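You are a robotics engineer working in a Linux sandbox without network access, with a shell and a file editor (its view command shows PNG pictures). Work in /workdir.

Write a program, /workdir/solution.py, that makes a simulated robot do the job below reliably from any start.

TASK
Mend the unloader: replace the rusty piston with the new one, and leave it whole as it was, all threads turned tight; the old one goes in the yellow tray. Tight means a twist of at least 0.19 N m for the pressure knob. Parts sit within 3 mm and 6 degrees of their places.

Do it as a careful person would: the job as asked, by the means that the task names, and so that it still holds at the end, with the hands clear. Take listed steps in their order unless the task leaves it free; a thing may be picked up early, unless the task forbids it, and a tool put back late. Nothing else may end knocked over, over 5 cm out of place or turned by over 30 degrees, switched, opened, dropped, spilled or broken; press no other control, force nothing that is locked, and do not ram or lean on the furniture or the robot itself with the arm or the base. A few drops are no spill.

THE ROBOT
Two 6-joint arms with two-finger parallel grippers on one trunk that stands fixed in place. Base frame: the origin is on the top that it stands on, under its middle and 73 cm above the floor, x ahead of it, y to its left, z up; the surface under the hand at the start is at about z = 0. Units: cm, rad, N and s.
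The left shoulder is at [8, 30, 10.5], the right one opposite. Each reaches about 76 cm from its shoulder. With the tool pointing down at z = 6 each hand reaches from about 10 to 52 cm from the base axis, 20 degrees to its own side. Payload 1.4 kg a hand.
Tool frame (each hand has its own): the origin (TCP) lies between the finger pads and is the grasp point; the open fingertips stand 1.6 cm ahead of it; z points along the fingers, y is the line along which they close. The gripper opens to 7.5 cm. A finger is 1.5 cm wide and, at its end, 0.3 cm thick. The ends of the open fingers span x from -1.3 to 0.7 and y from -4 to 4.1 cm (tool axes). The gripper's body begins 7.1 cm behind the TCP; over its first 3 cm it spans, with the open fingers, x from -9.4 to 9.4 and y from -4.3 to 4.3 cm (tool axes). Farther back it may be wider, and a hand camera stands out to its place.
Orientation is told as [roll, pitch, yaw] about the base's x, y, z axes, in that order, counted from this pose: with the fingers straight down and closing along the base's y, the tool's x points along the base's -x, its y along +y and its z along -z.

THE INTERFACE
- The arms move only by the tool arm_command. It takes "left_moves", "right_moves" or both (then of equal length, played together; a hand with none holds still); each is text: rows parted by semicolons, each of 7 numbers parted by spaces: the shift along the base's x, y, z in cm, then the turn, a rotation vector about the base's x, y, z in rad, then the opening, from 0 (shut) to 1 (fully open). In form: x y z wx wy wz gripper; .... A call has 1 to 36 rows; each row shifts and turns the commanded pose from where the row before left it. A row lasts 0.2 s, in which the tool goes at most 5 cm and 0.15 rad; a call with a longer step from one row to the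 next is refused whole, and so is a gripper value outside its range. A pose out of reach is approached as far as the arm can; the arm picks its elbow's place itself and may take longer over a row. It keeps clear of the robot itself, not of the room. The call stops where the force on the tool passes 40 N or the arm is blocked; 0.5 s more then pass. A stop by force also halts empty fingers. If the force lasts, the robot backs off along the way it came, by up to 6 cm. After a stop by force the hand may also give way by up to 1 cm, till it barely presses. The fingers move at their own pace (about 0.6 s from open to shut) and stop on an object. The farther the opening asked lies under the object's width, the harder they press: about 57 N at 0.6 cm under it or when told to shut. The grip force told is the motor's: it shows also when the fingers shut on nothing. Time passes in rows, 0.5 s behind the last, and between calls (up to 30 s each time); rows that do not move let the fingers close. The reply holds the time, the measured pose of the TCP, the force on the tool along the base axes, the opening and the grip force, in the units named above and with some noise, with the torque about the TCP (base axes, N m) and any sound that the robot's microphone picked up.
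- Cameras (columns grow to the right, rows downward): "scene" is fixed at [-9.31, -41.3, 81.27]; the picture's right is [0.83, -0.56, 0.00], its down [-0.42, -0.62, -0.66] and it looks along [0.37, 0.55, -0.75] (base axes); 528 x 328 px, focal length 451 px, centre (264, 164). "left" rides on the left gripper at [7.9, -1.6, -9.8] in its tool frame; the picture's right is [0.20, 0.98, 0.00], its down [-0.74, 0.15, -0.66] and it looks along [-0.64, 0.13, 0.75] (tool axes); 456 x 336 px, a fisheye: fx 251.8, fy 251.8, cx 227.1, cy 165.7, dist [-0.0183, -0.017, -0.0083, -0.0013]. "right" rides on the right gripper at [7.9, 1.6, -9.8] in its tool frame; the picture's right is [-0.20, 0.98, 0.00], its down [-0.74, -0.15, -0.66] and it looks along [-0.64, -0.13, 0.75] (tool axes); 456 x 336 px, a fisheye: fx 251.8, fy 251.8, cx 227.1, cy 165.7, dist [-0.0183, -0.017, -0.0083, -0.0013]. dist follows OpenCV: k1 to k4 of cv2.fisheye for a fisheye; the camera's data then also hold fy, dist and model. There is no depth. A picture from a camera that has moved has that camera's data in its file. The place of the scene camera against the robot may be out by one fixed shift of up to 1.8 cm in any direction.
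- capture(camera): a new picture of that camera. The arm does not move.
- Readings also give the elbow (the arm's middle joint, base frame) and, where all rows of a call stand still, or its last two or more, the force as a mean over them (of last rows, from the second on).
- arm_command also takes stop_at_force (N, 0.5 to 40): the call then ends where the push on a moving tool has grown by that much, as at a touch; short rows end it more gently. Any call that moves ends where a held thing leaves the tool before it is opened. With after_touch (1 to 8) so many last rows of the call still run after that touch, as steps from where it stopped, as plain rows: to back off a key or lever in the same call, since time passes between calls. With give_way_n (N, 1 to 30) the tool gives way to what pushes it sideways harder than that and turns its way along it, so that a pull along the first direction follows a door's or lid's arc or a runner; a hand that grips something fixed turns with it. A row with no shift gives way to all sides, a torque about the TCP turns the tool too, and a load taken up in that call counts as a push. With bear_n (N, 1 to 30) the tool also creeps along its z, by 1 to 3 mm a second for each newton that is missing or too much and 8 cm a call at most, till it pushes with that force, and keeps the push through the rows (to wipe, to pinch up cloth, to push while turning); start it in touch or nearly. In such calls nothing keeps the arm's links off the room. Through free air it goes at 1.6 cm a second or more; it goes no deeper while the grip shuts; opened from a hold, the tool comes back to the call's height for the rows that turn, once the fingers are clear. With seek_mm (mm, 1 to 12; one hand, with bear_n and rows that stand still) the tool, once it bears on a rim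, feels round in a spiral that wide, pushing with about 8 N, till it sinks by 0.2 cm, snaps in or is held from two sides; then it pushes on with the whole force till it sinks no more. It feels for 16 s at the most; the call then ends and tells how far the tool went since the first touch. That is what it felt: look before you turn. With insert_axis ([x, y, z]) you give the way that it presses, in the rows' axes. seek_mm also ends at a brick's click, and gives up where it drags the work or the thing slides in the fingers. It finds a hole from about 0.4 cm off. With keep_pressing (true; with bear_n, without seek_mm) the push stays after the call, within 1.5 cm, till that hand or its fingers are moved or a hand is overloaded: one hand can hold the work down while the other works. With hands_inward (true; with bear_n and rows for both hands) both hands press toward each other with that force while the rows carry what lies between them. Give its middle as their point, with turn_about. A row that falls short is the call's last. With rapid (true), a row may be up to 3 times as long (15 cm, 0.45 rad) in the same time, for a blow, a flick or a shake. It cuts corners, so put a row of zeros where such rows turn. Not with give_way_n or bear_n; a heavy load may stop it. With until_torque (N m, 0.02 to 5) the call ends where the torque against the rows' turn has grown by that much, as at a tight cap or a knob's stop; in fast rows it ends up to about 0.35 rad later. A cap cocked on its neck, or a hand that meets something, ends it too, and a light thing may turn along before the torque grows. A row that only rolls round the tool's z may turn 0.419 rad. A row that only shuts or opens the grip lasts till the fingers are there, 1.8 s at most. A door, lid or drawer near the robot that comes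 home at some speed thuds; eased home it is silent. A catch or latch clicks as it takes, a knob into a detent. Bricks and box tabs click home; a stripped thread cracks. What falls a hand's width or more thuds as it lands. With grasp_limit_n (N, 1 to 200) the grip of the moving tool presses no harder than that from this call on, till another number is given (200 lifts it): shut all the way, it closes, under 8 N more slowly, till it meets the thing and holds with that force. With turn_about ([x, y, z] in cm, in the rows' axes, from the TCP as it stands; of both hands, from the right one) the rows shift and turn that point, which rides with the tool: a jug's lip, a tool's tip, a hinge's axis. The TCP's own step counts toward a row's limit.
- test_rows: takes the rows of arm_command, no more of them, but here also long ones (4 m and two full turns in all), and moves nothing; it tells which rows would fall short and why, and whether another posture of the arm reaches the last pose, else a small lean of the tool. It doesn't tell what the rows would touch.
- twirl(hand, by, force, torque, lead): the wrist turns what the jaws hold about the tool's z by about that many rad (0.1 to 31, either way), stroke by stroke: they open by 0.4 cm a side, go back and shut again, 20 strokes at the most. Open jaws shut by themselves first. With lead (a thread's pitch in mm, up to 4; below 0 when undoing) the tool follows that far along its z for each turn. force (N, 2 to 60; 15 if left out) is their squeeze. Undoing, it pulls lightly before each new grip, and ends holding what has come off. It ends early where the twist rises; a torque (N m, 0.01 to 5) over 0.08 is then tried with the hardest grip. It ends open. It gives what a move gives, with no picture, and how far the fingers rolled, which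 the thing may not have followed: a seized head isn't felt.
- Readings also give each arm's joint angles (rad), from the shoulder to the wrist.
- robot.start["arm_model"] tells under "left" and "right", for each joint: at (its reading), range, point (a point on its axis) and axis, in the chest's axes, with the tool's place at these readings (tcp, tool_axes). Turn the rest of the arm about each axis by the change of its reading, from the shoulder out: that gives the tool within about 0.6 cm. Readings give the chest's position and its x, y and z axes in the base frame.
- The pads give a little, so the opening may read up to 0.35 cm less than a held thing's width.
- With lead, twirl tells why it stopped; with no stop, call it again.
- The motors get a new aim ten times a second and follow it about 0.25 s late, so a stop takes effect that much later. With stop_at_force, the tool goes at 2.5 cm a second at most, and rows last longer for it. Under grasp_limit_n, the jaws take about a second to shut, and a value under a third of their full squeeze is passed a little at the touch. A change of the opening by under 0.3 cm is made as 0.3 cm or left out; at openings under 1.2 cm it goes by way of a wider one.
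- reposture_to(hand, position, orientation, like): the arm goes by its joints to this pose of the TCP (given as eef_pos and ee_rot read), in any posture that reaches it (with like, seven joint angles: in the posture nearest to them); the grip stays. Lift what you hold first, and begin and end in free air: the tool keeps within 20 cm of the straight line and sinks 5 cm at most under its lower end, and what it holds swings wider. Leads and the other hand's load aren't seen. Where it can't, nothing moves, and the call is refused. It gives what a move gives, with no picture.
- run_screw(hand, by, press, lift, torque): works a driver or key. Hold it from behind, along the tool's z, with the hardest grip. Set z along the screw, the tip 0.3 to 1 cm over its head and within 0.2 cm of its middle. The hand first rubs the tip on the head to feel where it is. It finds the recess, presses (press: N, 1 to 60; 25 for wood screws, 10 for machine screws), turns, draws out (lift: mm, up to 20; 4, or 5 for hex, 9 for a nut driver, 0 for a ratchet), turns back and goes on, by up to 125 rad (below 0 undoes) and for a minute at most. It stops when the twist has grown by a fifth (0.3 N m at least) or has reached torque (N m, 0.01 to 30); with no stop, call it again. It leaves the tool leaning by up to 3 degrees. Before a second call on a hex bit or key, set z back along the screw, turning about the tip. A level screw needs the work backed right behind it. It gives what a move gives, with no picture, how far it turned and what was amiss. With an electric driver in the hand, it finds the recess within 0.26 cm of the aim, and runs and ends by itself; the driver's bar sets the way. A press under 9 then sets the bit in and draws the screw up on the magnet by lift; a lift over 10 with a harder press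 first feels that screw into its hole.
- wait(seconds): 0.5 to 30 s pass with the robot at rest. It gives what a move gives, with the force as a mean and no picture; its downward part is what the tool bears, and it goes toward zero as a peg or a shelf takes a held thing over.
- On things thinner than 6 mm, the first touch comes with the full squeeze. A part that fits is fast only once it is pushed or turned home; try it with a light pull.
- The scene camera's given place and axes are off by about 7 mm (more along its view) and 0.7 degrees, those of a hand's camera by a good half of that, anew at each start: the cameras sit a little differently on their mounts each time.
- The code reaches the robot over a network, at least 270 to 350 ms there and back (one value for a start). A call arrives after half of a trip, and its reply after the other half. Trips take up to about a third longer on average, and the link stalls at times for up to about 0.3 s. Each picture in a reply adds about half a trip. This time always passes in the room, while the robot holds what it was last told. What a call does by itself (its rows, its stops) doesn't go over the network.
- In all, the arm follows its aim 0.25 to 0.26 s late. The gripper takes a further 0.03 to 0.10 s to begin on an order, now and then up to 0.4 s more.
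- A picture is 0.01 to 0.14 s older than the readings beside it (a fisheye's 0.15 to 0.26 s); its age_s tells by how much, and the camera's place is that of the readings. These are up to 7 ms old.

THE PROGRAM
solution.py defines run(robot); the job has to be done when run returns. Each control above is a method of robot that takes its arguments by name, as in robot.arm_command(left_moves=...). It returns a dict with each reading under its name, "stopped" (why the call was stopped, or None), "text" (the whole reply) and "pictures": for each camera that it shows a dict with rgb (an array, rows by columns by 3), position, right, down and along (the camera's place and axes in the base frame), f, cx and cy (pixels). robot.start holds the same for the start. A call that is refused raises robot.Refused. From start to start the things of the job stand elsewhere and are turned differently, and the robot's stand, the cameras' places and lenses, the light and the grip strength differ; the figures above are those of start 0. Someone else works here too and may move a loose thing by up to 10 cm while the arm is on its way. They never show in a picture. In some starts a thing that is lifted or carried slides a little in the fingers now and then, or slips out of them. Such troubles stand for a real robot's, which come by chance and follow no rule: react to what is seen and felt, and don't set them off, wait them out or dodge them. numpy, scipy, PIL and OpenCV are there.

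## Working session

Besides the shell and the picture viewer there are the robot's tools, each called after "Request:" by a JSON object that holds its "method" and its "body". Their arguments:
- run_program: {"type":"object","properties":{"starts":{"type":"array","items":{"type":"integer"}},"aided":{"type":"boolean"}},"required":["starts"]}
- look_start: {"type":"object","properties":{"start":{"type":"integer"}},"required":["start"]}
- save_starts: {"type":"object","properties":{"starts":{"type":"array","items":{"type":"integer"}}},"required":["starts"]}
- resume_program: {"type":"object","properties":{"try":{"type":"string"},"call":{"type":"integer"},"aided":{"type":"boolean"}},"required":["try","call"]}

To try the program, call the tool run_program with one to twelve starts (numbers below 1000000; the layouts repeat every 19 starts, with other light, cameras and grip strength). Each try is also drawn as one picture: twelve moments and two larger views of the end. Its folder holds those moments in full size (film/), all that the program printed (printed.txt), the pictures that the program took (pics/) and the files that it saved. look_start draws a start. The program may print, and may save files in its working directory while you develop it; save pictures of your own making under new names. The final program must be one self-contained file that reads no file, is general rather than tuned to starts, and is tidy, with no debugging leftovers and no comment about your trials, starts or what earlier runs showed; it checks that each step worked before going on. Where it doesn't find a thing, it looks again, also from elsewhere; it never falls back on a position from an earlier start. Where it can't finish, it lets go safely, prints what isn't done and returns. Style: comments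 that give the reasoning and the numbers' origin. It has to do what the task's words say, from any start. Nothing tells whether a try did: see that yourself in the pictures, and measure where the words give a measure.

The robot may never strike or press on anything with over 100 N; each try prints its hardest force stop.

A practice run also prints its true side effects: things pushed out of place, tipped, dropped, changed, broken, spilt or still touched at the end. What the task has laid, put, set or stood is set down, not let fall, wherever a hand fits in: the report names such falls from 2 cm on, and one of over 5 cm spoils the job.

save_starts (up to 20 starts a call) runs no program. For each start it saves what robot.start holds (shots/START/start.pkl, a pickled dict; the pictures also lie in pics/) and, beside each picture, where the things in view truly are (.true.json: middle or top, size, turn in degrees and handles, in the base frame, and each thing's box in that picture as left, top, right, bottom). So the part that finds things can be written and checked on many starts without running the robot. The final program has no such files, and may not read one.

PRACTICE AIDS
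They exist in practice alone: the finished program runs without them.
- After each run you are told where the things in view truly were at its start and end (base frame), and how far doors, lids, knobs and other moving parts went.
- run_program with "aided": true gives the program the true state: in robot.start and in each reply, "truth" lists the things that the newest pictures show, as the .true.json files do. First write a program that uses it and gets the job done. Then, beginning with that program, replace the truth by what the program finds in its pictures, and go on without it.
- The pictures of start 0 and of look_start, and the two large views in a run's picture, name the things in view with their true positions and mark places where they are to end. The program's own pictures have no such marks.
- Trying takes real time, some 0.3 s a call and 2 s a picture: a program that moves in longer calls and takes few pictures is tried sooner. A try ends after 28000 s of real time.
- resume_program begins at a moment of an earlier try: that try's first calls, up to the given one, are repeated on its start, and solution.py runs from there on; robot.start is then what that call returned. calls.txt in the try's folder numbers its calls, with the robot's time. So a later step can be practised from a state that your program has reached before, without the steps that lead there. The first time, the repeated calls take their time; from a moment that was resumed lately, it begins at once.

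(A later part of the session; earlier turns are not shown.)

Request:
{"method": "run_program", "body": {"starts": [67,71,72,73,74,75,76,77,78,79,80,81], "aided": true}}

```text
start 67: the program ran to its end; ended at 624 s after 389 calls; force stops 0; side effects: none; picture: runs/037_start67/film.png
truly, at the start (base frame, cm): new piston middle [40.1, -10.4, 2.2], turned 129.0 degrees; pressure knob middle [34.5, 2.0, 7.4], turned -90.0 degrees; scrap top [20.7, 13.9, 0.4], turned 5.0 degrees; red spray tip middle [37.9, 31.5, 2.1], turned -90.0 degrees; green spray tip middle [42.3, 31.5, 2.1], turned -90.0 degrees; nozzle cone middle [35.5, -28.0, 3.4], turned -90.0 degrees; black spray tip middle [33.5, 31.5, 2.1], turned -90.0 degrees; rotor middle [38.5, -36.0, 1.9], turned -90.0 degrees; white spray tip middle [29.1, 31.5, 2.1], turned -90.0 degrees; gauze filter middle [29.5, -36.0, 1.3], turned -90.0 degrees; yellow spray tip middle [24.7, 31.5, 2.1], turned -90.0 degrees; nozzle inlet body middle [35.5, -47.0, 2.2], turned -90.0 degrees; hour meter middle [23.5, 39.0, 1.3], turned -102.0 degrees; control panel middle [37.0, 51.5, 2.3], turned -90.0 degrees; pressure gauge middle [23.3, 47.0, 1.4], turned -65.0 degrees; yellow tray middle [20.7, 13.9, 1.1], turned 5.0 degrees
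truly, at the end (base frame, cm): pressure knob middle [34.5, 2.0, 7.4], turned 52.0 degrees; rusty piston middle [20.6, 14.2, 2.6], turned -76.0 degrees; scrap top [20.7, 13.9, 0.4], turned 5.0 degrees; yellow spray tip middle [24.7, 31.5, 2.1], turned -90.0 degrees; white spray tip middle [29.1, 31.5, 2.1], turned -90.0 degrees; hour meter middle [23.5, 39.0, 1.3], turned -102.0 degrees; gauze filter middle [29.5, -36.0, 1.3], turned -90.0 degrees; black spray tip middle [33.5, 31.5, 2.1], turned -90.0 degrees; nozzle cone middle [35.5, -28.0, 3.4], turned -90.0 degrees; pressure gauge middle [23.3, 47.0, 1.4], turned -65.0 degrees; red spray tip middle [37.9, 31.5, 2.1], turned -90.0 degrees; rotor middle [38.5, -36.0, 1.9], turned -90.0 degrees; nozzle inlet body middle [35.5, -47.0, 2.2], turned -90.0 degrees; green spray tip middle [42.3, 31.5, 2.1], turned -90.0 degrees; yellow tray middle [20.7, 13.9, 1.1], turned 5.0 degrees; soap knob middle [23.8, 53.9, 0.9], turned -130.0 degrees
['END', 'cpu 39 t 624.2 calls 389']

start 71: the program ran to its end; ended at 657 s after 414 calls; force stops 0; side effects: none; picture: runs/037_start71/film.png
truly, at the start (base frame, cm): new piston middle [29.7, 26.5, 2.2], turned -135.0 degrees; pressure knob middle [34.5, 12.0, 7.4], turned -90.0 degrees; scrap top [35.1, -5.6, 0.4], turned -123.0 degrees; rotor middle [38.5, -26.0, 1.9], turned -90.0 degrees; nozzle inlet body middle [35.5, -37.0, 2.2], turned -90.0 degrees; red spray tip middle [37.9, 41.5, 2.1], turned -90.0 degrees; green spray tip middle [42.3, 41.5, 2.1], turned -90.0 degrees; nozzle cone middle [35.5, -18.0, 3.4], turned -90.0 degrees; gauze filter middle [29.5, -26.0, 1.3], turned -90.0 degrees; black spray tip middle [33.5, 41.5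, 2.1], turned -90.0 degrees; white spray tip middle [29.1, 41.5, 2.1], turned -90.0 degrees; yellow spray tip middle [24.7, 41.5, 2.1], turned -90.0 degrees; leaflet middle [62.9, -37.0, 13.3], turned -90.0 degrees; leaflet middle [57.8, 9.6, 13.3], turned -98.0 degrees; yellow tray middle [35.1, -5.6, 1.1], turned -123.0 degrees; hour meter middle [23.5, 49.0, 1.3], turned -102.0 degrees
truly, at the end (base frame, cm): pressure knob middle [34.5, 12.0, 7.4], turned -171.0 degrees; rusty piston middle [35.6, -5.7, 2.6], turned -49.0 degrees; scrap top [35.1, -5.6, 0.4], turned -123.0 degrees; yellow spray tip middle [24.7, 41.5, 2.1], turned -90.0 degrees; white spray tip middle [29.1, 41.5, 2.1], turned -90.0 degrees; gauze filter middle [29.5, -26.0, 1.3], turned -90.0 degrees; nozzle inlet body middle [35.5, -37.0, 2.2], turned -90.0 degrees; black spray tip middle [33.5, 41.5, 2.1], turned -90.0 degrees; hour meter middle [23.5, 49.0, 1.3], turned -102.0 degrees; rotor middle [38.5, -26.0, 1.9], turned -90.0 degrees; red spray tip middle [37.9, 41.5, 2.1], turned -90.0 degrees; nozzle cone middle [35.5, -18.0, 3.4], turned -90.0 degrees; green spray tip middle [42.3, 41.5, 2.1], turned -90.0 degrees; pressure gauge middle [23.3, 57.0, 1.4], turned -65.0 degrees; yellow tray middle [35.1, -5.6, 1.1], turned -123.0 degrees; soap knob middle [23.8, 63.9, 0.9], turned -130.0 degrees
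['END', 'cpu 46 t 656.7 calls 414']

start 72: the program ran to its end; ended at 650 s after 330 calls; force stops 0; side effects: none; picture: runs/037_start72/film.png
truly, at the start (base frame, cm): new piston middle [16.4, 16.7, 2.2], turned 120.0 degrees; pressure knob middle [24.5, -3.0, 7.4], turned -90.0 degrees; scrap top [23.7, -20.6, 0.4], turned -68.0 degrees; green spray tip middle [32.3, 26.5, 2.1], turned -90.0 degrees; red spray tip middle [27.9, 26.5, 2.1], turned -90.0 degrees; nozzle cone middle [25.5, -33.0, 3.4], turned -90.0 degrees; black spray tip middle [23.5, 26.5, 2.1], turned -90.0 degrees; rotor middle [28.5, -41.0, 1.9], turned -90.0 degrees; leaflet middle [52.9, 46.5, 13.3], turned -90.0 degrees; yellow tray middle [23.7, -20.6, 1.1], turned -68.0 degrees; control panel middle [27.0, 46.5, 2.3], turned -90.0 degrees; leaflet middle [50.5, -7.3, 13.3], turned -91.0 degrees; gauze filter middle [19.5, -41.0, 1.3], turned -90.0 degrees; leaflet middle [52.9, -52.0, 13.3], turned -90.0 degrees; nozzle inlet body middle [25.5, -52.0, 2.2], turned -90.0 degrees
truly, at the end (base frame, cm): new piston middle [24.5, -3.0, 5.2], turned 98.0 degrees; piston guide middle [24.5, -3.0, 5.9], turned 150.0 degrees; blue spring middle [-14.5, -16.9, 1.3], turned -174.0 degrees; pressure knob middle [14.6, -2.7, 3.0], turned 3.0 degrees; rusty piston middle [24.0, -20.7, 2.6], turned -77.0 degrees; scrap top [23.7, -20.6, 0.4], turned -68.0 degrees; nozzle cone middle [25.5, -33.0, 3.4], turned -90.0 degrees; white spray tip middle [19.1, 26.5, 2.1], turned -90.0 degrees; black spray tip middle [23.5, 26.5, 2.1], turned -90.0 degrees; yellow spray tip middle [14.7, 26.5, 2.1], turned -90.0 degrees; red spray tip middle [27.9, 26.5, 2.1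], turned -90.0 degrees; hour meter middle [13.5, 34.0, 1.3], turned -102.0 degrees; gauze filter middle [19.5, -41.0, 1.3], turned -90.0 degrees; rotor middle [28.5, -41.0, 1.9], turned -90.0 degrees; green spray tip middle [32.3, 26.5, 2.1], turned -90.0 degrees; pressure gauge middle [13.3, 42.0, 1.4], turned -65.0 degrees
['Stopped: the spring is lost. Not done: spring to the valve, knob to the valve.', 'END', 'cpu 134 t 649.4 calls 330']

start 73: the program ran to its end; ended at 669 s after 419 calls; force stops 0; side effects: none; picture: runs/037_start73/film.png
truly, at the start (base frame, cm): new piston middle [22.2, 11.9, 2.2], turned -51.0 degrees; pressure knob middle [29.5, -3.0, 7.4], turned -90.0 degrees; scrap top [18.5, -10.3, 0.4], turned -78.0 degrees; green spray tip middle [37.3, 26.5, 2.1], turned -90.0 degrees; red spray tip middle [32.9, 26.5, 2.1], turned -90.0 degrees; nozzle cone middle [30.5, -33.0, 3.4], turned -90.0 degrees; black spray tip middle [28.5, 26.5, 2.1], turned -90.0 degrees; rotor middle [33.5, -41.0, 1.9], turned -90.0 degrees; white spray tip middle [24.1, 26.5, 2.1], turned -90.0 degrees; control panel middle [32.0, 46.5, 2.3], turned -90.0 degrees; gauze filter middle [24.5, -41.0, 1.3], turned -90.0 degrees; yellow spray tip middle [19.7, 26.5, 2.1], turned -90.0 degrees; hour meter middle [18.5, 34.0, 1.3], turned -102.0 degrees; leaflet middle [57.9, 46.5, 13.3], turned -90.0 degrees; nozzle inlet body middle [30.5, -52.0, 2.2], turned -90.0 degrees; pressure gauge middle [18.3, 42.0, 1.4], turned -65.0 degrees
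truly, at the end (base frame, cm): new piston middle [29.5, -3.0, 5.2], turned -71.0 degrees; pressure knob middle [29.5, -3.0, 7.4], turned -70.0 degrees; rusty piston middle [18.5, -10.6, 2.6], turned -56.0 degrees; scrap top [18.5, -10.3, 0.4], turned -78.0 degrees; yellow spray tip middle [19.7, 26.5, 2.1], turned -90.0 degrees; hour meter middle [18.5, 34.0, 1.3], turned -102.0 degrees; white spray tip middle [24.1, 26.5, 2.1], turned -90.0 degrees; nozzle cone middle [30.5, -33.0, 3.4], turned -90.0 degrees; black spray tip middle [28.5, 26.5, 2.1], turned -90.0 degrees; gauze filter middle [24.5, -41.0, 1.3], turned -90.0 degrees; pressure gauge middle [18.3, 42.0, 1.4], turned -65.0 degrees; red spray tip middle [32.9, 26.5, 2.1], turned -90.0 degrees; rotor middle [33.5, -41.0, 1.9], turned -90.0 degrees; green spray tip middle [37.3, 26.5, 2.1], turned -90.0 degrees; control panel middle [32.0, 46.5, 2.3], turned -90.0 degrees; soap knob middle [18.8, 48.9, 0.9], turned -130.0 degrees
['END', 'cpu 33 t 668.9 calls 419']

start 74: the program ran to its end; ended at 739 s after 476 calls; force stops 0; side effects: none; picture: runs/037_start74/film.png
truly, at the start (base frame, cm): new piston middle [25.0, -9.2, 2.2], turned 63.0 degrees; pressure knob middle [29.5, -3.0, 7.4], turned -90.0 degrees; scrap top [32.8, 14.8, 0.4], turned -148.0 degrees; green spray tip middle [37.3, 26.5, 2.1], turned -90.0 degrees; red spray tip middle [32.9, 26.5, 2.1], turned -90.0 degrees; nozzle cone middle [30.5, -33.0, 3.4], turned -90.0 degrees; black spray tip middle [28.5, 26.5, 2.1], turned -90.0 degrees; rotor middle [33.5, -41.0, 1.9], turned -90.0 degrees; white spray tip middle [24.1, 26.5, 2.1], turned -90.0 degrees; yellow tray middle [32.8, 14.8, 1.1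], turned -148.0 degrees; control panel middle [32.0, 46.5, 2.3], turned -90.0 degrees; gauze filter middle [24.5, -41.0, 1.3], turned -90.0 degrees; hour meter middle [18.5, 34.0, 1.3], turned -102.0 degrees; leaflet middle [57.9, 46.5, 13.3], turned -90.0 degrees; nozzle inlet body middle [30.5, -52.0, 2.2], turned -90.0 degrees; leaflet middle [57.9, -52.0, 13.3], turned -90.0 degrees
truly, at the end (base frame, cm): new piston middle [29.5, -3.0, 5.2], turned 61.0 degrees; pressure knob middle [29.5, -3.0, 7.4], turned 103.0 degrees; scrap top [32.8, 14.8, 0.4], turned -148.0 degrees; hour meter middle [18.5, 34.0, 1.3], turned -102.0 degrees; nozzle cone middle [30.5, -33.0, 3.4], turned -90.0 degrees; gauze filter middle [24.5, -41.0, 1.3], turned -90.0 degrees; rotor middle [33.5, -41.0, 1.9], turned -90.0 degrees; control panel middle [32.0, 46.5, 2.3], turned -90.0 degrees; nozzle inlet body middle [30.5, -52.0, 2.2], turned -90.0 degrees; yellow tray middle [32.8, 14.8, 1.1], turned -148.0 degrees; leaflet middle [57.9, 46.5, 13.3], turned -90.0 degrees; leaflet middle [57.9, -52.0, 13.3], turned -90.0 degrees
['END', 'cpu 50 t 738.4 calls 476']

start 75: the program ran to its end; ended at 919 s after 584 calls; force stops 0; side effects: none; picture: runs/037_start75/film.png
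truly, at the start (base frame, cm): new piston middle [32.8, -9.6, 2.2], turned 102.0 degrees; pressure knob middle [34.5, 2.0, 7.4], turned -90.0 degrees; scrap top [22.3, -2.6, 0.4], turned -93.0 degrees; red spray tip middle [37.9, 31.5, 2.1], turned -90.0 degrees; green spray tip middle [42.3, 31.5, 2.1], turned -90.0 degrees; nozzle cone middle [35.5, -28.0, 3.4], turned -90.0 degrees; black spray tip middle [33.5, 31.5, 2.1], turned -90.0 degrees; rotor middle [38.5, -36.0, 1.9], turned -90.0 degrees; white spray tip middle [29.1, 31.5, 2.1], turned -90.0 degrees; gauze filter middle [29.5, -36.0, 1.3], turned -90.0 degrees; yellow spray tip middle [24.7, 31.5, 2.1], turned -90.0 degrees; nozzle inlet body middle [35.5, -47.0, 2.2], turned -90.0 degrees; hour meter middle [23.5, 39.0, 1.3], turned -102.0 degrees; control panel middle [37.0, 51.5, 2.3], turned -90.0 degrees; pressure gauge middle [23.3, 47.0, 1.4], turned -65.0 degrees; leaflet middle [57.6, 6.9, 13.3], turned -94.0 degrees
truly, at the end (base frame, cm): pressure knob middle [34.5, 2.0, 7.4], turned 92.0 degrees; rusty piston middle [22.3, -2.9, 2.6], turned -167.0 degrees; scrap top [22.3, -2.8, 0.4], turned -92.0 degrees; yellow spray tip middle [24.7, 31.5, 2.1], turned -90.0 degrees; white spray tip middle [29.1, 31.5, 2.1], turned -90.0 degrees; hour meter middle [23.5, 39.0, 1.3], turned -102.0 degrees; gauze filter middle [29.5, -36.0, 1.3], turned -90.0 degrees; black spray tip middle [33.5, 31.5, 2.1], turned -90.0 degrees; nozzle cone middle [35.5, -28.0, 3.4], turned -90.0 degrees; pressure gauge middle [23.3, 47.0, 1.4], turned -65.0 degrees; red spray tip middle [37.9, 31.5, 2.1], turned -90.0 degrees; rotor middle [38.5, -36.0, 1.9], turned -90.0 degrees; nozzle inlet body middle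 [35.5, -47.0, 2.2], turned -90.0 degrees; green spray tip middle [42.3, 31.5, 2.1], turned -90.0 degrees; soap knob middle [23.8, 53.9, 0.9], turned -130.0 degrees; control panel middle [37.0, 51.5, 2.3], turned -90.0 degrees
['END', 'cpu 72 t 919.2 calls 584']

start 76: the program ran to its end; ended at 854 s after 447 calls; force stops 0; side effects: none; picture: runs/037_start76/film.png
truly, at the start (base frame, cm): new piston middle [38.5, 5.2, 2.2], turned -63.0 degrees; pressure knob middle [29.5, 2.0, 7.4], turned -90.0 degrees; scrap top [16.3, -1.6, 0.4], turned 167.0 degrees; green spray tip middle [37.3, 31.5, 2.1], turned -90.0 degrees; red spray tip middle [32.9, 31.5, 2.1], turned -90.0 degrees; nozzle cone middle [30.5, -28.0, 3.4], turned -90.0 degrees; rotor middle [33.5, -36.0, 1.9], turned -90.0 degrees; black spray tip middle [28.5, 31.5, 2.1], turned -90.0 degrees; white spray tip middle [24.1, 31.5, 2.1], turned -90.0 degrees; gauze filter middle [24.5, -36.0, 1.3], turned -90.0 degrees; yellow spray tip middle [19.7, 31.5, 2.1], turned -90.0 degrees; nozzle inlet body middle [30.5, -47.0, 2.2], turned -90.0 degrees; control panel middle [32.0, 51.5, 2.3], turned -90.0 degrees; leaflet middle [57.9, -47.0, 13.3], turned -90.0 degrees; hour meter middle [18.5, 39.0, 1.3], turned -102.0 degrees; leaflet middle [57.9, 51.5, 13.3], turned -90.0 degrees
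truly, at the end (base frame, cm): pressure knob middle [29.5, 2.0, 7.4], turned 114.0 degrees; rusty piston middle [16.0, -1.7, 2.6], turned -112.0 degrees; scrap top [16.3, -1.6, 0.4], turned 167.0 degrees; yellow spray tip middle [19.7, 31.5, 2.1], turned -90.0 degrees; white spray tip middle [24.1, 31.5, 2.1], turned -90.0 degrees; black spray tip middle [28.5, 31.5, 2.1], turned -90.0 degrees; gauze filter middle [24.5, -36.0, 1.3], turned -90.0 degrees; hour meter middle [18.5, 39.0, 1.3], turned -102.0 degrees; nozzle cone middle [30.5, -28.0, 3.4], turned -90.0 degrees; red spray tip middle [32.9, 31.5, 2.1], turned -90.0 degrees; rotor middle [33.5, -36.0, 1.9], turned -90.0 degrees; pressure gauge middle [18.3, 47.0, 1.4], turned -65.0 degrees; green spray tip middle [37.3, 31.5, 2.1], turned -90.0 degrees; nozzle inlet body middle [30.5, -47.0, 2.2], turned -90.0 degrees; control panel middle [32.0, 51.5, 2.3], turned -90.0 degrees; soap knob middle [18.8, 53.9, 0.9], turned -130.0 degrees
['END', 'cpu 170 t 853.6 calls 447']

start 77: the program ran to its end; ended at 868 s after 440 calls; force stops 0; side effects: none; picture: runs/037_start77/film.png
truly, at the start (base frame, cm): new piston middle [26.3, -2.5, 2.2], turned 46.0 degrees; pressure knob middle [34.5, 2.0, 7.4], turned -90.0 degrees; scrap top [34.5, -13.8, 0.4], turned -59.0 degrees; red spray tip middle [37.9, 31.5, 2.1], turned -90.0 degrees; green spray tip middle [42.3, 31.5, 2.1], turned -90.0 degrees; nozzle cone middle [35.5, -28.0, 3.4], turned -90.0 degrees; black spray tip middle [33.5, 31.5, 2.1], turned -90.0 degrees; rotor middle [38.5, -36.0, 1.9], turned -90.0 degrees; white spray tip middle [29.1, 31.5, 2.1], turned -90.0 degrees; gauze filter middle [29.5,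 -36.0, 1.3], turned -90.0 degrees; yellow spray tip middle [24.7, 31.5, 2.1], turned -90.0 degrees; yellow tray middle [34.5, -13.8, 1.1], turned -59.0 degrees; nozzle inlet body middle [35.5, -47.0, 2.2], turned -90.0 degrees; hour meter middle [23.5, 39.0, 1.3], turned -102.0 degrees; control panel middle [37.0, 51.5, 2.3], turned -90.0 degrees; pressure gauge middle [23.3, 47.0, 1.4], turned -65.0 degrees
truly, at the end (base frame, cm): pressure knob middle [34.5, 2.0, 7.4], turned 173.0 degrees; rusty piston middle [29.3, -12.9, 1.2], turned -67.0 degrees; scrap top [34.5, -13.8, 0.4], turned -59.0 degrees; yellow spray tip middle [24.7, 31.5, 2.1], turned -90.0 degrees; white spray tip middle [29.1, 31.5, 2.1], turned -90.0 degrees; hour meter middle [23.5, 39.0, 1.3], turned -102.0 degrees; gauze filter middle [29.5, -36.0, 1.3], turned -90.0 degrees; black spray tip middle [33.5, 31.5, 2.1], turned -90.0 degrees; nozzle cone middle [35.5, -28.0, 3.4], turned -90.0 degrees; pressure gauge middle [23.3, 47.0, 1.4], turned -65.0 degrees; red spray tip middle [37.9, 31.5, 2.1], turned -90.0 degrees; rotor middle [38.5, -36.0, 1.9], turned -90.0 degrees; green spray tip middle [42.3, 31.5, 2.1], turned -90.0 degrees; nozzle inlet body middle [35.5, -47.0, 2.2], turned -90.0 degrees; soap knob middle [23.8, 53.9, 0.9], turned -130.0 degrees; control panel middle [37.0, 51.5, 2.3], turned -90.0 degrees
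['END', 'cpu 174 t 868.1 calls 440']

start 78: the program ran to its end; ended at 594 s after 366 calls; force stops 0; side effects: none; picture: runs/037_start78/film.png
truly, at the start (base frame, cm): new piston middle [19.6, 20.4, 2.2], turned 55.0 degrees; pressure knob middle [34.5, 7.0, 7.4], turned -90.0 degrees; scrap top [24.4, -5.8, 0.4], turned -85.0 degrees; rotor middle [38.5, -31.0, 1.9], turned -90.0 degrees; red spray tip middle [37.9, 36.5, 2.1], turned -90.0 degrees; green spray tip middle [42.3, 36.5, 2.1], turned -90.0 degrees; nozzle cone middle [35.5, -23.0, 3.4], turned -90.0 degrees; black spray tip middle [33.5, 36.5, 2.1], turned -90.0 degrees; gauze filter middle [29.5, -31.0, 1.3], turned -90.0 degrees; white spray tip middle [29.1, 36.5, 2.1], turned -90.0 degrees; nozzle inlet body middle [35.5, -42.0, 2.2], turned -90.0 degrees; yellow spray tip middle [24.7, 36.5, 2.1], turned -90.0 degrees; hour meter middle [23.5, 44.0, 1.3], turned -102.0 degrees; leaflet middle [62.9, -42.0, 13.3], turned -90.0 degrees; control panel middle [37.0, 56.5, 2.3], turned -90.0 degrees; leaflet middle [57.5, 6.8, 13.3], turned -86.0 degrees
truly, at the end (base frame, cm): pressure knob middle [34.5, 7.0, 7.4], turned 57.0 degrees; rusty piston middle [24.5, -6.0, 2.6], turned -175.0 degrees; scrap top [24.4, -5.8, 0.4], turned -85.0 degrees; yellow spray tip middle [24.7, 36.5, 2.1], turned -90.0 degrees; white spray tip middle [29.1, 36.5, 2.1], turned -90.0 degrees; gauze filter middle [29.5, -31.0, 1.3], turned -90.0 degrees; black spray tip middle [33.5, 36.5, 2.1], turned -90.0 degrees; hour meter middle [23.5, 44.0, 1.3], turned -102.0 degrees; red spray tip middle [37.9, 36.5, 2.1], turned -90.0 degrees; nozzle cone middle [35.5, -23.0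, 3.4], turned -90.0 degrees; nozzle inlet body middle [35.5, -42.0, 2.2], turned -90.0 degrees; rotor middle [38.5, -31.0, 1.9], turned -90.0 degrees; pressure gauge middle [23.3, 52.0, 1.4], turned -65.0 degrees; green spray tip middle [42.3, 36.5, 2.1], turned -90.0 degrees; soap knob middle [23.8, 58.9, 0.9], turned -130.0 degrees; control panel middle [37.0, 56.5, 2.3], turned -90.0 degrees
['END', 'cpu 29 t 593.9 calls 366']

start 79: the program ran to its end; ended at 360 s after 199 calls; force stops 0; side effects: none; picture: runs/037_start79/film.png
truly, at the start (base frame, cm): new piston middle [29.6, -9.5, 2.2], turned 134.0 degrees; pressure knob middle [34.5, 2.0, 7.4], turned -90.0 degrees; scrap top [19.3, 7.3, 0.4], turned 152.0 degrees; red spray tip middle [37.9, 31.5, 2.1], turned -90.0 degrees; green spray tip middle [42.3, 31.5, 2.1], turned -90.0 degrees; black spray tip middle [33.5, 31.5, 2.1], turned -90.0 degrees; nozzle cone middle [35.5, -28.0, 3.4], turned -90.0 degrees; rotor middle [38.5, -36.0, 1.9], turned -90.0 degrees; white spray tip middle [29.1, 31.5, 2.1], turned -90.0 degrees; gauze filter middle [29.5, -36.0, 1.3], turned -90.0 degrees; yellow spray tip middle [24.7, 31.5, 2.1], turned -90.0 degrees; hour meter middle [23.5, 39.0, 1.3], turned -102.0 degrees; nozzle inlet body middle [35.5, -47.0, 2.2], turned -90.0 degrees; control panel middle [37.0, 51.5, 2.3], turned -90.0 degrees; pressure gauge middle [23.3, 47.0, 1.4], turned -65.0 degrees; leaflet middle [52.3, 7.2, 13.3], turned -90.0 degrees
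truly, at the end (base frame, cm): new piston middle [39.6, 4.3, 0.8], turned -48.0 degrees; piston guide middle [28.7, 18.3, 1.1], turned -108.0 degrees; blue spring middle [25.4, -2.4, 1.6], turned -114.0 degrees; pressure knob middle [34.9, 13.6, 3.0], turned 6.0 degrees; rusty piston middle [19.3, 7.7, 2.6], turned -96.0 degrees; scrap top [19.3, 7.3, 0.4], turned 152.0 degrees; yellow spray tip middle [24.7, 31.5, 2.1], turned -90.0 degrees; white spray tip middle [29.1, 31.5, 2.1], turned -90.0 degrees; hour meter middle [23.5, 39.0, 1.3], turned -102.0 degrees; gauze filter middle [29.5, -36.0, 1.3], turned -90.0 degrees; black spray tip middle [33.5, 31.5, 2.1], turned -90.0 degrees; nozzle cone middle [35.5, -28.0, 3.4], turned -90.0 degrees; pressure gauge middle [23.3, 47.0, 1.4], turned -65.0 degrees; red spray tip middle [37.9, 31.5, 2.1], turned -90.0 degrees; rotor middle [38.5, -36.0, 1.9], turned -90.0 degrees; green spray tip middle [42.3, 31.5, 2.1], turned -90.0 degrees
['Stopped: no hand can get at the new piston. Not done: new piston to the valve, guide to the valve, spring to the valve, knob to the valve.', 'END', 'cpu 36 t 359.6 calls 199']

start 80: the program ran to its end; ended at 804 s after 535 calls; force stops 0; side effects: none; picture: runs/037_start80/film.png
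truly, at the start (base frame, cm): new piston middle [40.4, 13.9, 2.2], turned -53.0 degrees; pressure knob middle [34.5, -3.0, 7.4], turned -90.0 degrees; scrap top [22.7, -19.6, 0.4], turned -128.0 degrees; red spray tip middle [37.9, 26.5, 2.1], turned -90.0 degrees; green spray tip middle [42.3, 26.5, 2.1], turned -90.0 degrees; nozzle cone middle [35.5, -33.0, 3.4], turned -90.0 degrees; black spray tip middle [33.5, 26.5, 2.1], turned -90.0 degrees; white spray tip middle [29.1, 26.5, 2.1], turned -90.0 degrees; rotor middle [38.5, -41.0, 1.9], turned -90.0 degrees; yellow spray tip middle [24.7, 26.5, 2.1], turned -90.0 degrees; gauze filter middle [29.5, -41.0, 1.3], turned -90.0 degrees; control panel middle [37.0, 46.5, 2.3], turned -90.0 degrees; hour meter middle [23.5, 34.0, 1.3], turned -102.0 degrees; pressure gauge middle [23.3, 42.0, 1.4], turned -65.0 degrees; yellow tray middle [22.7, -19.6, 1.1], turned -128.0 degrees; nozzle inlet body middle [35.5, -52.0, 2.2], turned -90.0 degrees
truly, at the end (base frame, cm): new piston middle [34.5, -3.0, 5.2], turned -75.0 degrees; piston guide middle [34.5, -3.0, 5.9], turned -37.0 degrees; blue spring middle [34.5, -3.1, 8.1], turned -151.0 degrees; pressure knob middle [34.5, -3.0, 7.4], turned 132.0 degrees; rusty piston middle [22.3, -19.9, 2.6], turned -102.0 degrees; scrap top [22.7, -19.6, 0.4], turned -128.0 degrees; hour meter middle [23.5, 34.0, 1.3], turned -102.0 degrees; pressure gauge middle [23.3, 42.0, 1.4], turned -65.0 degrees; gauze filter middle [29.5, -41.0, 1.3], turned -90.0 degrees; nozzle cone middle [35.5, -33.0, 3.4], turned -90.0 degrees; yellow tray middle [22.7, -19.6, 1.1], turned -128.0 degrees; soap knob middle [23.8, 48.9, 0.9], turned -130.0 degrees; rotor middle [38.5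, -41.0, 1.9], turned -90.0 degrees; control panel middle [37.0, 46.5, 2.3], turned -90.0 degrees; rocker unit middle [23.5, 54.5, 1.4], turned -75.0 degrees; nozzle inlet body middle [35.5, -52.0, 2.2], turned -90.0 degrees
['END', 'cpu 39 t 803.5 calls 535']

start 81: the program ran to its end; ended at 613 s after 387 calls; force stops 0; side effects: none; picture: runs/037_start81/film.png
truly, at the start (base frame, cm): new piston middle [23.0, 24.1, 2.2], turned -2.0 degrees; pressure knob middle [19.5, 12.0, 7.4], turned -90.0 degrees; scrap top [17.2, -4.7, 0.4], turned -97.0 degrees; green spray tip middle [27.3, 41.5, 2.1], turned -90.0 degrees; leaflet middle [47.9, -37.0, 13.3], turned -90.0 degrees; red spray tip middle [22.9, 41.5, 2.1], turned -90.0 degrees; rotor middle [23.5, -26.0, 1.9], turned -90.0 degrees; leaflet middle [38.5, 13.0, 13.3], turned -91.0 degrees; black spray tip middle [18.5, 41.5, 2.1], turned -90.0 degrees; nozzle cone middle [20.5, -18.0, 3.4], turned -90.0 degrees; white spray tip middle [14.1, 41.5, 2.1], turned -90.0 degrees; nozzle inlet body middle [20.5, -37.0, 2.2], turned -90.0 degrees; yellow tray middle [17.2, -4.7, 1.1], turned -97.0 degrees; hour meter middle [8.5, 49.0, 1.3], turned -102.0 degrees; control panel middle [22.0, 61.5, 2.3], turned -90.0 degrees; leaflet middle [47.9, 61.5, 13.3], turned -90.0 degrees
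truly, at the end (base frame, cm): pressure knob middle [19.5, 12.0, 7.4], turned 119.0 degrees; rusty piston middle [17.6, -4.9, 2.6], turned -101.0 degrees; scrap top [17.2, -4.7, 0.4], turned -97.0 degrees; nozzle inlet body middle [20.5, -37.0, 2.2], turned -90.0 degrees; red spray tip middle [22.9, 41.5, 2.1], turned -90.0 degrees; black spray tip middle [18.5, 41.5, 2.1], turned -90.0 degrees; rotor middle [23.5, -26.0, 1.9], turned -90.0 degrees; green spray tip middle [27.3, 41.5, 2.1], turned -90.0 degrees; white spray tip middle [14.1, 41.5, 2.1], turned -90.0 degrees; gauze filter middle [14.5, -26.0, 1.3], turned -90.0 degrees; nozzle cone middle [20.5, -18.0, 3.4], turned -90.0 degrees; leaflet middle [38.5, 13.0, 13.3], turned -91.0 degrees; leaflet middle [47.9, -37.0, 13.3], turned -90.0 degrees; pressure gauge middle [8.3, 57.0, 1.4], turned -65.0 degrees; control panel middle [22.0, 61.5, 2.3], turned -90.0 degrees; yellow tray middle [17.2, -4.7, 1.1], turned -97.0 degrees
['END', 'cpu 35 t 612.8 calls 387']
```

```bash
cd /workdir; python anom.py runs/037_start* | grep -v "HELD\|CAL " | cut -c1-190; awk '/DROP/{f=1} f' runs/037_start79/out.txt | cut -c1-170 | head -30
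```

```text
runs/037_start67 wiggles 4 {'take': 9, 'park': 4, 'inse': 5} cpu 39 t 624.2 calls 389
runs/037_start71 wiggles 4 {'take': 10, 'park': 4, 'inse': 6} cpu 46 t 656.7 calls 414
   insert left new piston #18 |   DROP drop=new:valve:0.9
   recover new piston #185 t3 | > recover new piston #185 t313.8
   recover new piston #185 t3 |   GRASP new piston left spin -1.49 pitch 0.7 op 4.4
runs/037_start72 wiggles 3 {'take': 7, 'park': 3, 'inse': 3} cpu 134 t 649.4 calls 330
   take_valve knob #41 t70.5 |   VALVEFIX [-0.36  0.13 -0.12]
   insert right spring guide  |   DROP drop=spring:valve:0.9
   recover spring #278 t443.9 | > recover spring #278 t443.9
   recover spring #278 t443.9 | Stopped: the spring is lost. Not done: spring to the valve, knob to the valve.
runs/037_start73 wiggles 18 {'take': 8, 'park': 3, 'inse': 4} cpu 33 t 668.9 calls 419
   park right spring #116 t22 |   DROP drop=spring:bench:0.9
   recover spring #125 t232.7 | > recover spring #125 t232.7
runs/037_start74 wiggles 11 {'take': 11, 'park': 5, 'inse': 7} cpu 50 t 738.4 calls 476
   insert right new piston #1 |   DROP drop=new:valve:0.9
   recover new piston #199 t3 | > recover new piston #199 t323.4
   park right new piston #217 |   GRASP new piston right spin 1.99 pitch -0.57 op 4.4
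   take_bench spring #353 t52 |   SLID spring #363 [ 0.02 -0.03  1.1 ]
runs/037_start75 wiggles 10 {'take': 14, 'park': 7, 'inse': 10} cpu 72 t 919.2 calls 584
   take_valve knob #41 t70.3 |   SLID knob #81 [0.05 0.03 0.83]
   take_bench new piston #273 |   SLID new piston #285 [-0.44 -0.08  2.79]
   insert left new piston #28 |    #287 t437.5 l n19 [F[0.2, -0.4, -2.4] Tz0.02 op0.0 !! stopped in row 1 (left hand): the held thing left the tool; the commanded pose is now the measured on
   recover new piston #287 t4 | > recover new piston #287 t437.5
   take_bench new piston #293 |   SLID new piston #308 [-0.04  0.01 -0.37]
   park right new piston #308 |   GRASP new piston left spin 0.74 pitch 0.7 op 4.4
   take_bench new piston #327 |   SLID new piston #338 [-0.44 -0.02 -0.02]
   insert left spring guide # |   SLID spring #440 [ 0.11 -0.02  0.49]
   insert left knob spring #4 |   DROP drop=knob:valve:0.9
   recover knob #475 t722.6 | > recover knob #475 t722.6
   recover knob #475 t722.6 |   GRASP knob left spin 0.48 pitch 0.7 op 7.1
   insert left knob spring #5 |   SLID knob #522 [ 0.   -0.01  0.75]
runs/037_start76 wiggles 6 {'take': 11, 'park': 4, 'inse': 6} cpu 170 t 853.6 calls 447
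   insert left guide new pist |   DROP drop=guide:valve:0.9
   recover guide #236 t377.9 | > recover guide #236 t377.9
   park right guide #276 t572 |   SLID guide #284 [ 0.07 -0.02 -0.74]
   park right guide #276 t572 |   PART guide #292 [ 0.26 -0.06 -0.01] tilt 0 believed 0 CHANGED at [ 25.51 -14.52   1.03]
runs/037_start77 wiggles 4 {'take': 9, 'park': 3, 'inse': 4} cpu 174 t 868.1 calls 440
   scrap left rusty piston #1 |   DROP drop=rusty:tray:0.9
   recover rusty piston #165  | > recover rusty piston #165 t278.0
   recover rusty piston #165  |   PART rusty piston #201 [-6.5  -5.08  0.36] tilt 96 believed 95 same at [35.45 -8.52  0.85]
   recover rusty piston #204  | > recover rusty piston #204 t405.4
runs/037_start78 wiggles 4 {'take': 9, 'park': 3, 'inse': 5} cpu 29 t 593.9 calls 366
   insert left spring guide # |   DROP drop=spring:valve:0
   recover spring #258 t410.6 | > recover spring #258 t410.6
runs/037_start79 wiggles 0 {'take': 5, 'park': 3, 'inse': 1} cpu 36 t 359.6 calls 199
   insert left new piston #18 |   DROP drop=new:valve:0
   recover new piston #189 t3 | > recover new piston #189 t319.3
     INVALVE new piston #192 0.37 [ 0.14 -0.07  4.2 ]
   recover new piston #189 t3 |   GRASP new piston None
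   recover new piston #189 t3 | Stopped: no hand can get at the new piston. Not done: new piston to the valve, guide to the valve, spring to the valve, knob to the valve.
runs/037_start80 wiggles 14 {'take': 12, 'park': 6, 'inse': 8} cpu 39 t 803.5 calls 535
   take_valve knob #41 t67.4 |   VALVEFIX [ 0.27  0.4  -0.09]
   insert right guide new pis |   DROP drop=guide:valve:0
   recover guide #265 t406.3 | > recover guide #265 t406.3
   take_valve guide #268 t409 |   SLID guide #277 [ 0.29 -0.09  0.86]
   park right guide #328 t491 |   PART guide #346 [ 0.28 -0.1  -0.37] tilt 50 believed 53 CHANGED at [24.98  4.53  1.62]
   park right guide #328 t491 |   GRASP guide left spin 1.03 pitch 0.3 op 5.6
   insert right knob spring # |   VALVEFIX [-0.1   0.46  0.02]
   insert right knob spring # |   VALVEFIX [ 0.07 -0.31  0.  ]
runs/037_start81 wiggles 4 {'take': 10, 'park': 4, 'inse': 6} cpu 35 t 612.8 calls 387
     INVALVE guide #237 0.39 [0.08 0.08 4.8 ]
   insert left knob spring #2 |   DROP drop=knob:valve:0
   recover knob #281 t427.0 | > recover knob #281 t427.0
   take_valve knob #284 t430. |   SLID knob #293 [ 0.16 -0.   -0.64]
  DROP drop=new:valve:0
   #189 t319.3 l n1 [34.13, 2.0, 12.84] [-0.004, -0.052, -1.681] F[-0.1, -0.3, 0.4] Tz0.01 op4.35  
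> recover new piston #189 t319.3
   #190 t320.4 l n1 [34.13, 2.0, 12.84] [-0.004, -0.052, -1.681] F[0.1, -0.5, 0.0] Tz0.02 op4.35  
   #191 t322.5 l n6 [34.26, 1.95, 12.21] [-0.019, -0.04, -1.678] F[-1.1, 0.4, -0.1] Tz-0.01 op4.35  
  VALVEFIX [-0.12 -0.02  0.01]
  INVALVE new piston #192 0.37 [ 0.14 -0.07  4.2 ]
> locate new piston #192 t322.5
   #194 t330.0 l n22 [34.38, -4.3, 12.31] [-0.114, 0.016, 0.413] F[-0.1, 0.0, -0.2] Tz-0.02 op7.46  
  FOUND new piston #195 r28.0 0.35 (array([39.26,  4.08,  0.83]), 95)
   #197 t343.9 l n25 [28.53, 8.12, 12.0] [-0.019, -0.044, -2.063] F[1.0, -0.5, -0.3] Tz0.01 op7.46  
  FOUND new piston #198 r28.0 0.62 (array([38.93,  4.71,  0.74]), 95)
  PART new piston #198 [ 0.68 -0.39  0.06] tilt 96 believed 95 same at [38.93  4.71  0.74]
  GRASP new piston None
> make_room new piston #198 t343.9
Stopped: no hand can get at the new piston. Not done: new piston to the valve, guide to the valve, spring to the valve, knob to the valve.
> withdraw  #198 t343.9
> rest left #198 t343.9
   #199 t359.6 l n28 [21.82, 32.71, 16.08] [-0.047, -0.005, 0.194] F[1.1, -0.4, 0.5] Tz-0.02 op7.46  
END
cpu 36 t 359.6 calls 199
```

```bash
cd /workdir && ls && wc -l src/*
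```

```text
__pycache__
aft.py
anom.py
build.py
cam.py
dev.py
ds.py
e1.py
ed.py
fing.pkl
fingM.pkl
fit.py
fits.pkl
fits2.pkl
harness.py
kin.py
mont.py
o1.txt
o2.txt
old_60_job.txt
pics
runs
shots
sol.py
solution.py
solution_prev.py
src
start0
t1.py
t10.py
t11.py
t12.py
t2.py
t20.py
t21.py
t22.py
t23.py
t24.py
t25.py
t26.py
t27.py
t28.py
t29.py
t3.py
t30.py
t31.py
t32.py
t33.py
t34.py
t35.py
t4.py
t40.py
t41.py
t42.py
t43.py
t44.py
t45.py
t46.py
t47.py
t48.py
t49.py
t5.py
t50.py
t51.py
t52.py
t53.py
t54.py
t55.py
t56.py
t57.py
t58.py
t6.py
t7.py
t8.py
t9.py
v
   328 src/10_basics.py
   220 src/20_view.py
   154 src/30_find.py
   307 src/40_arm.py
   260 src/50_bench.py
   173 src/55_plan.py
   599 src/60_job.py
  2041 total
```

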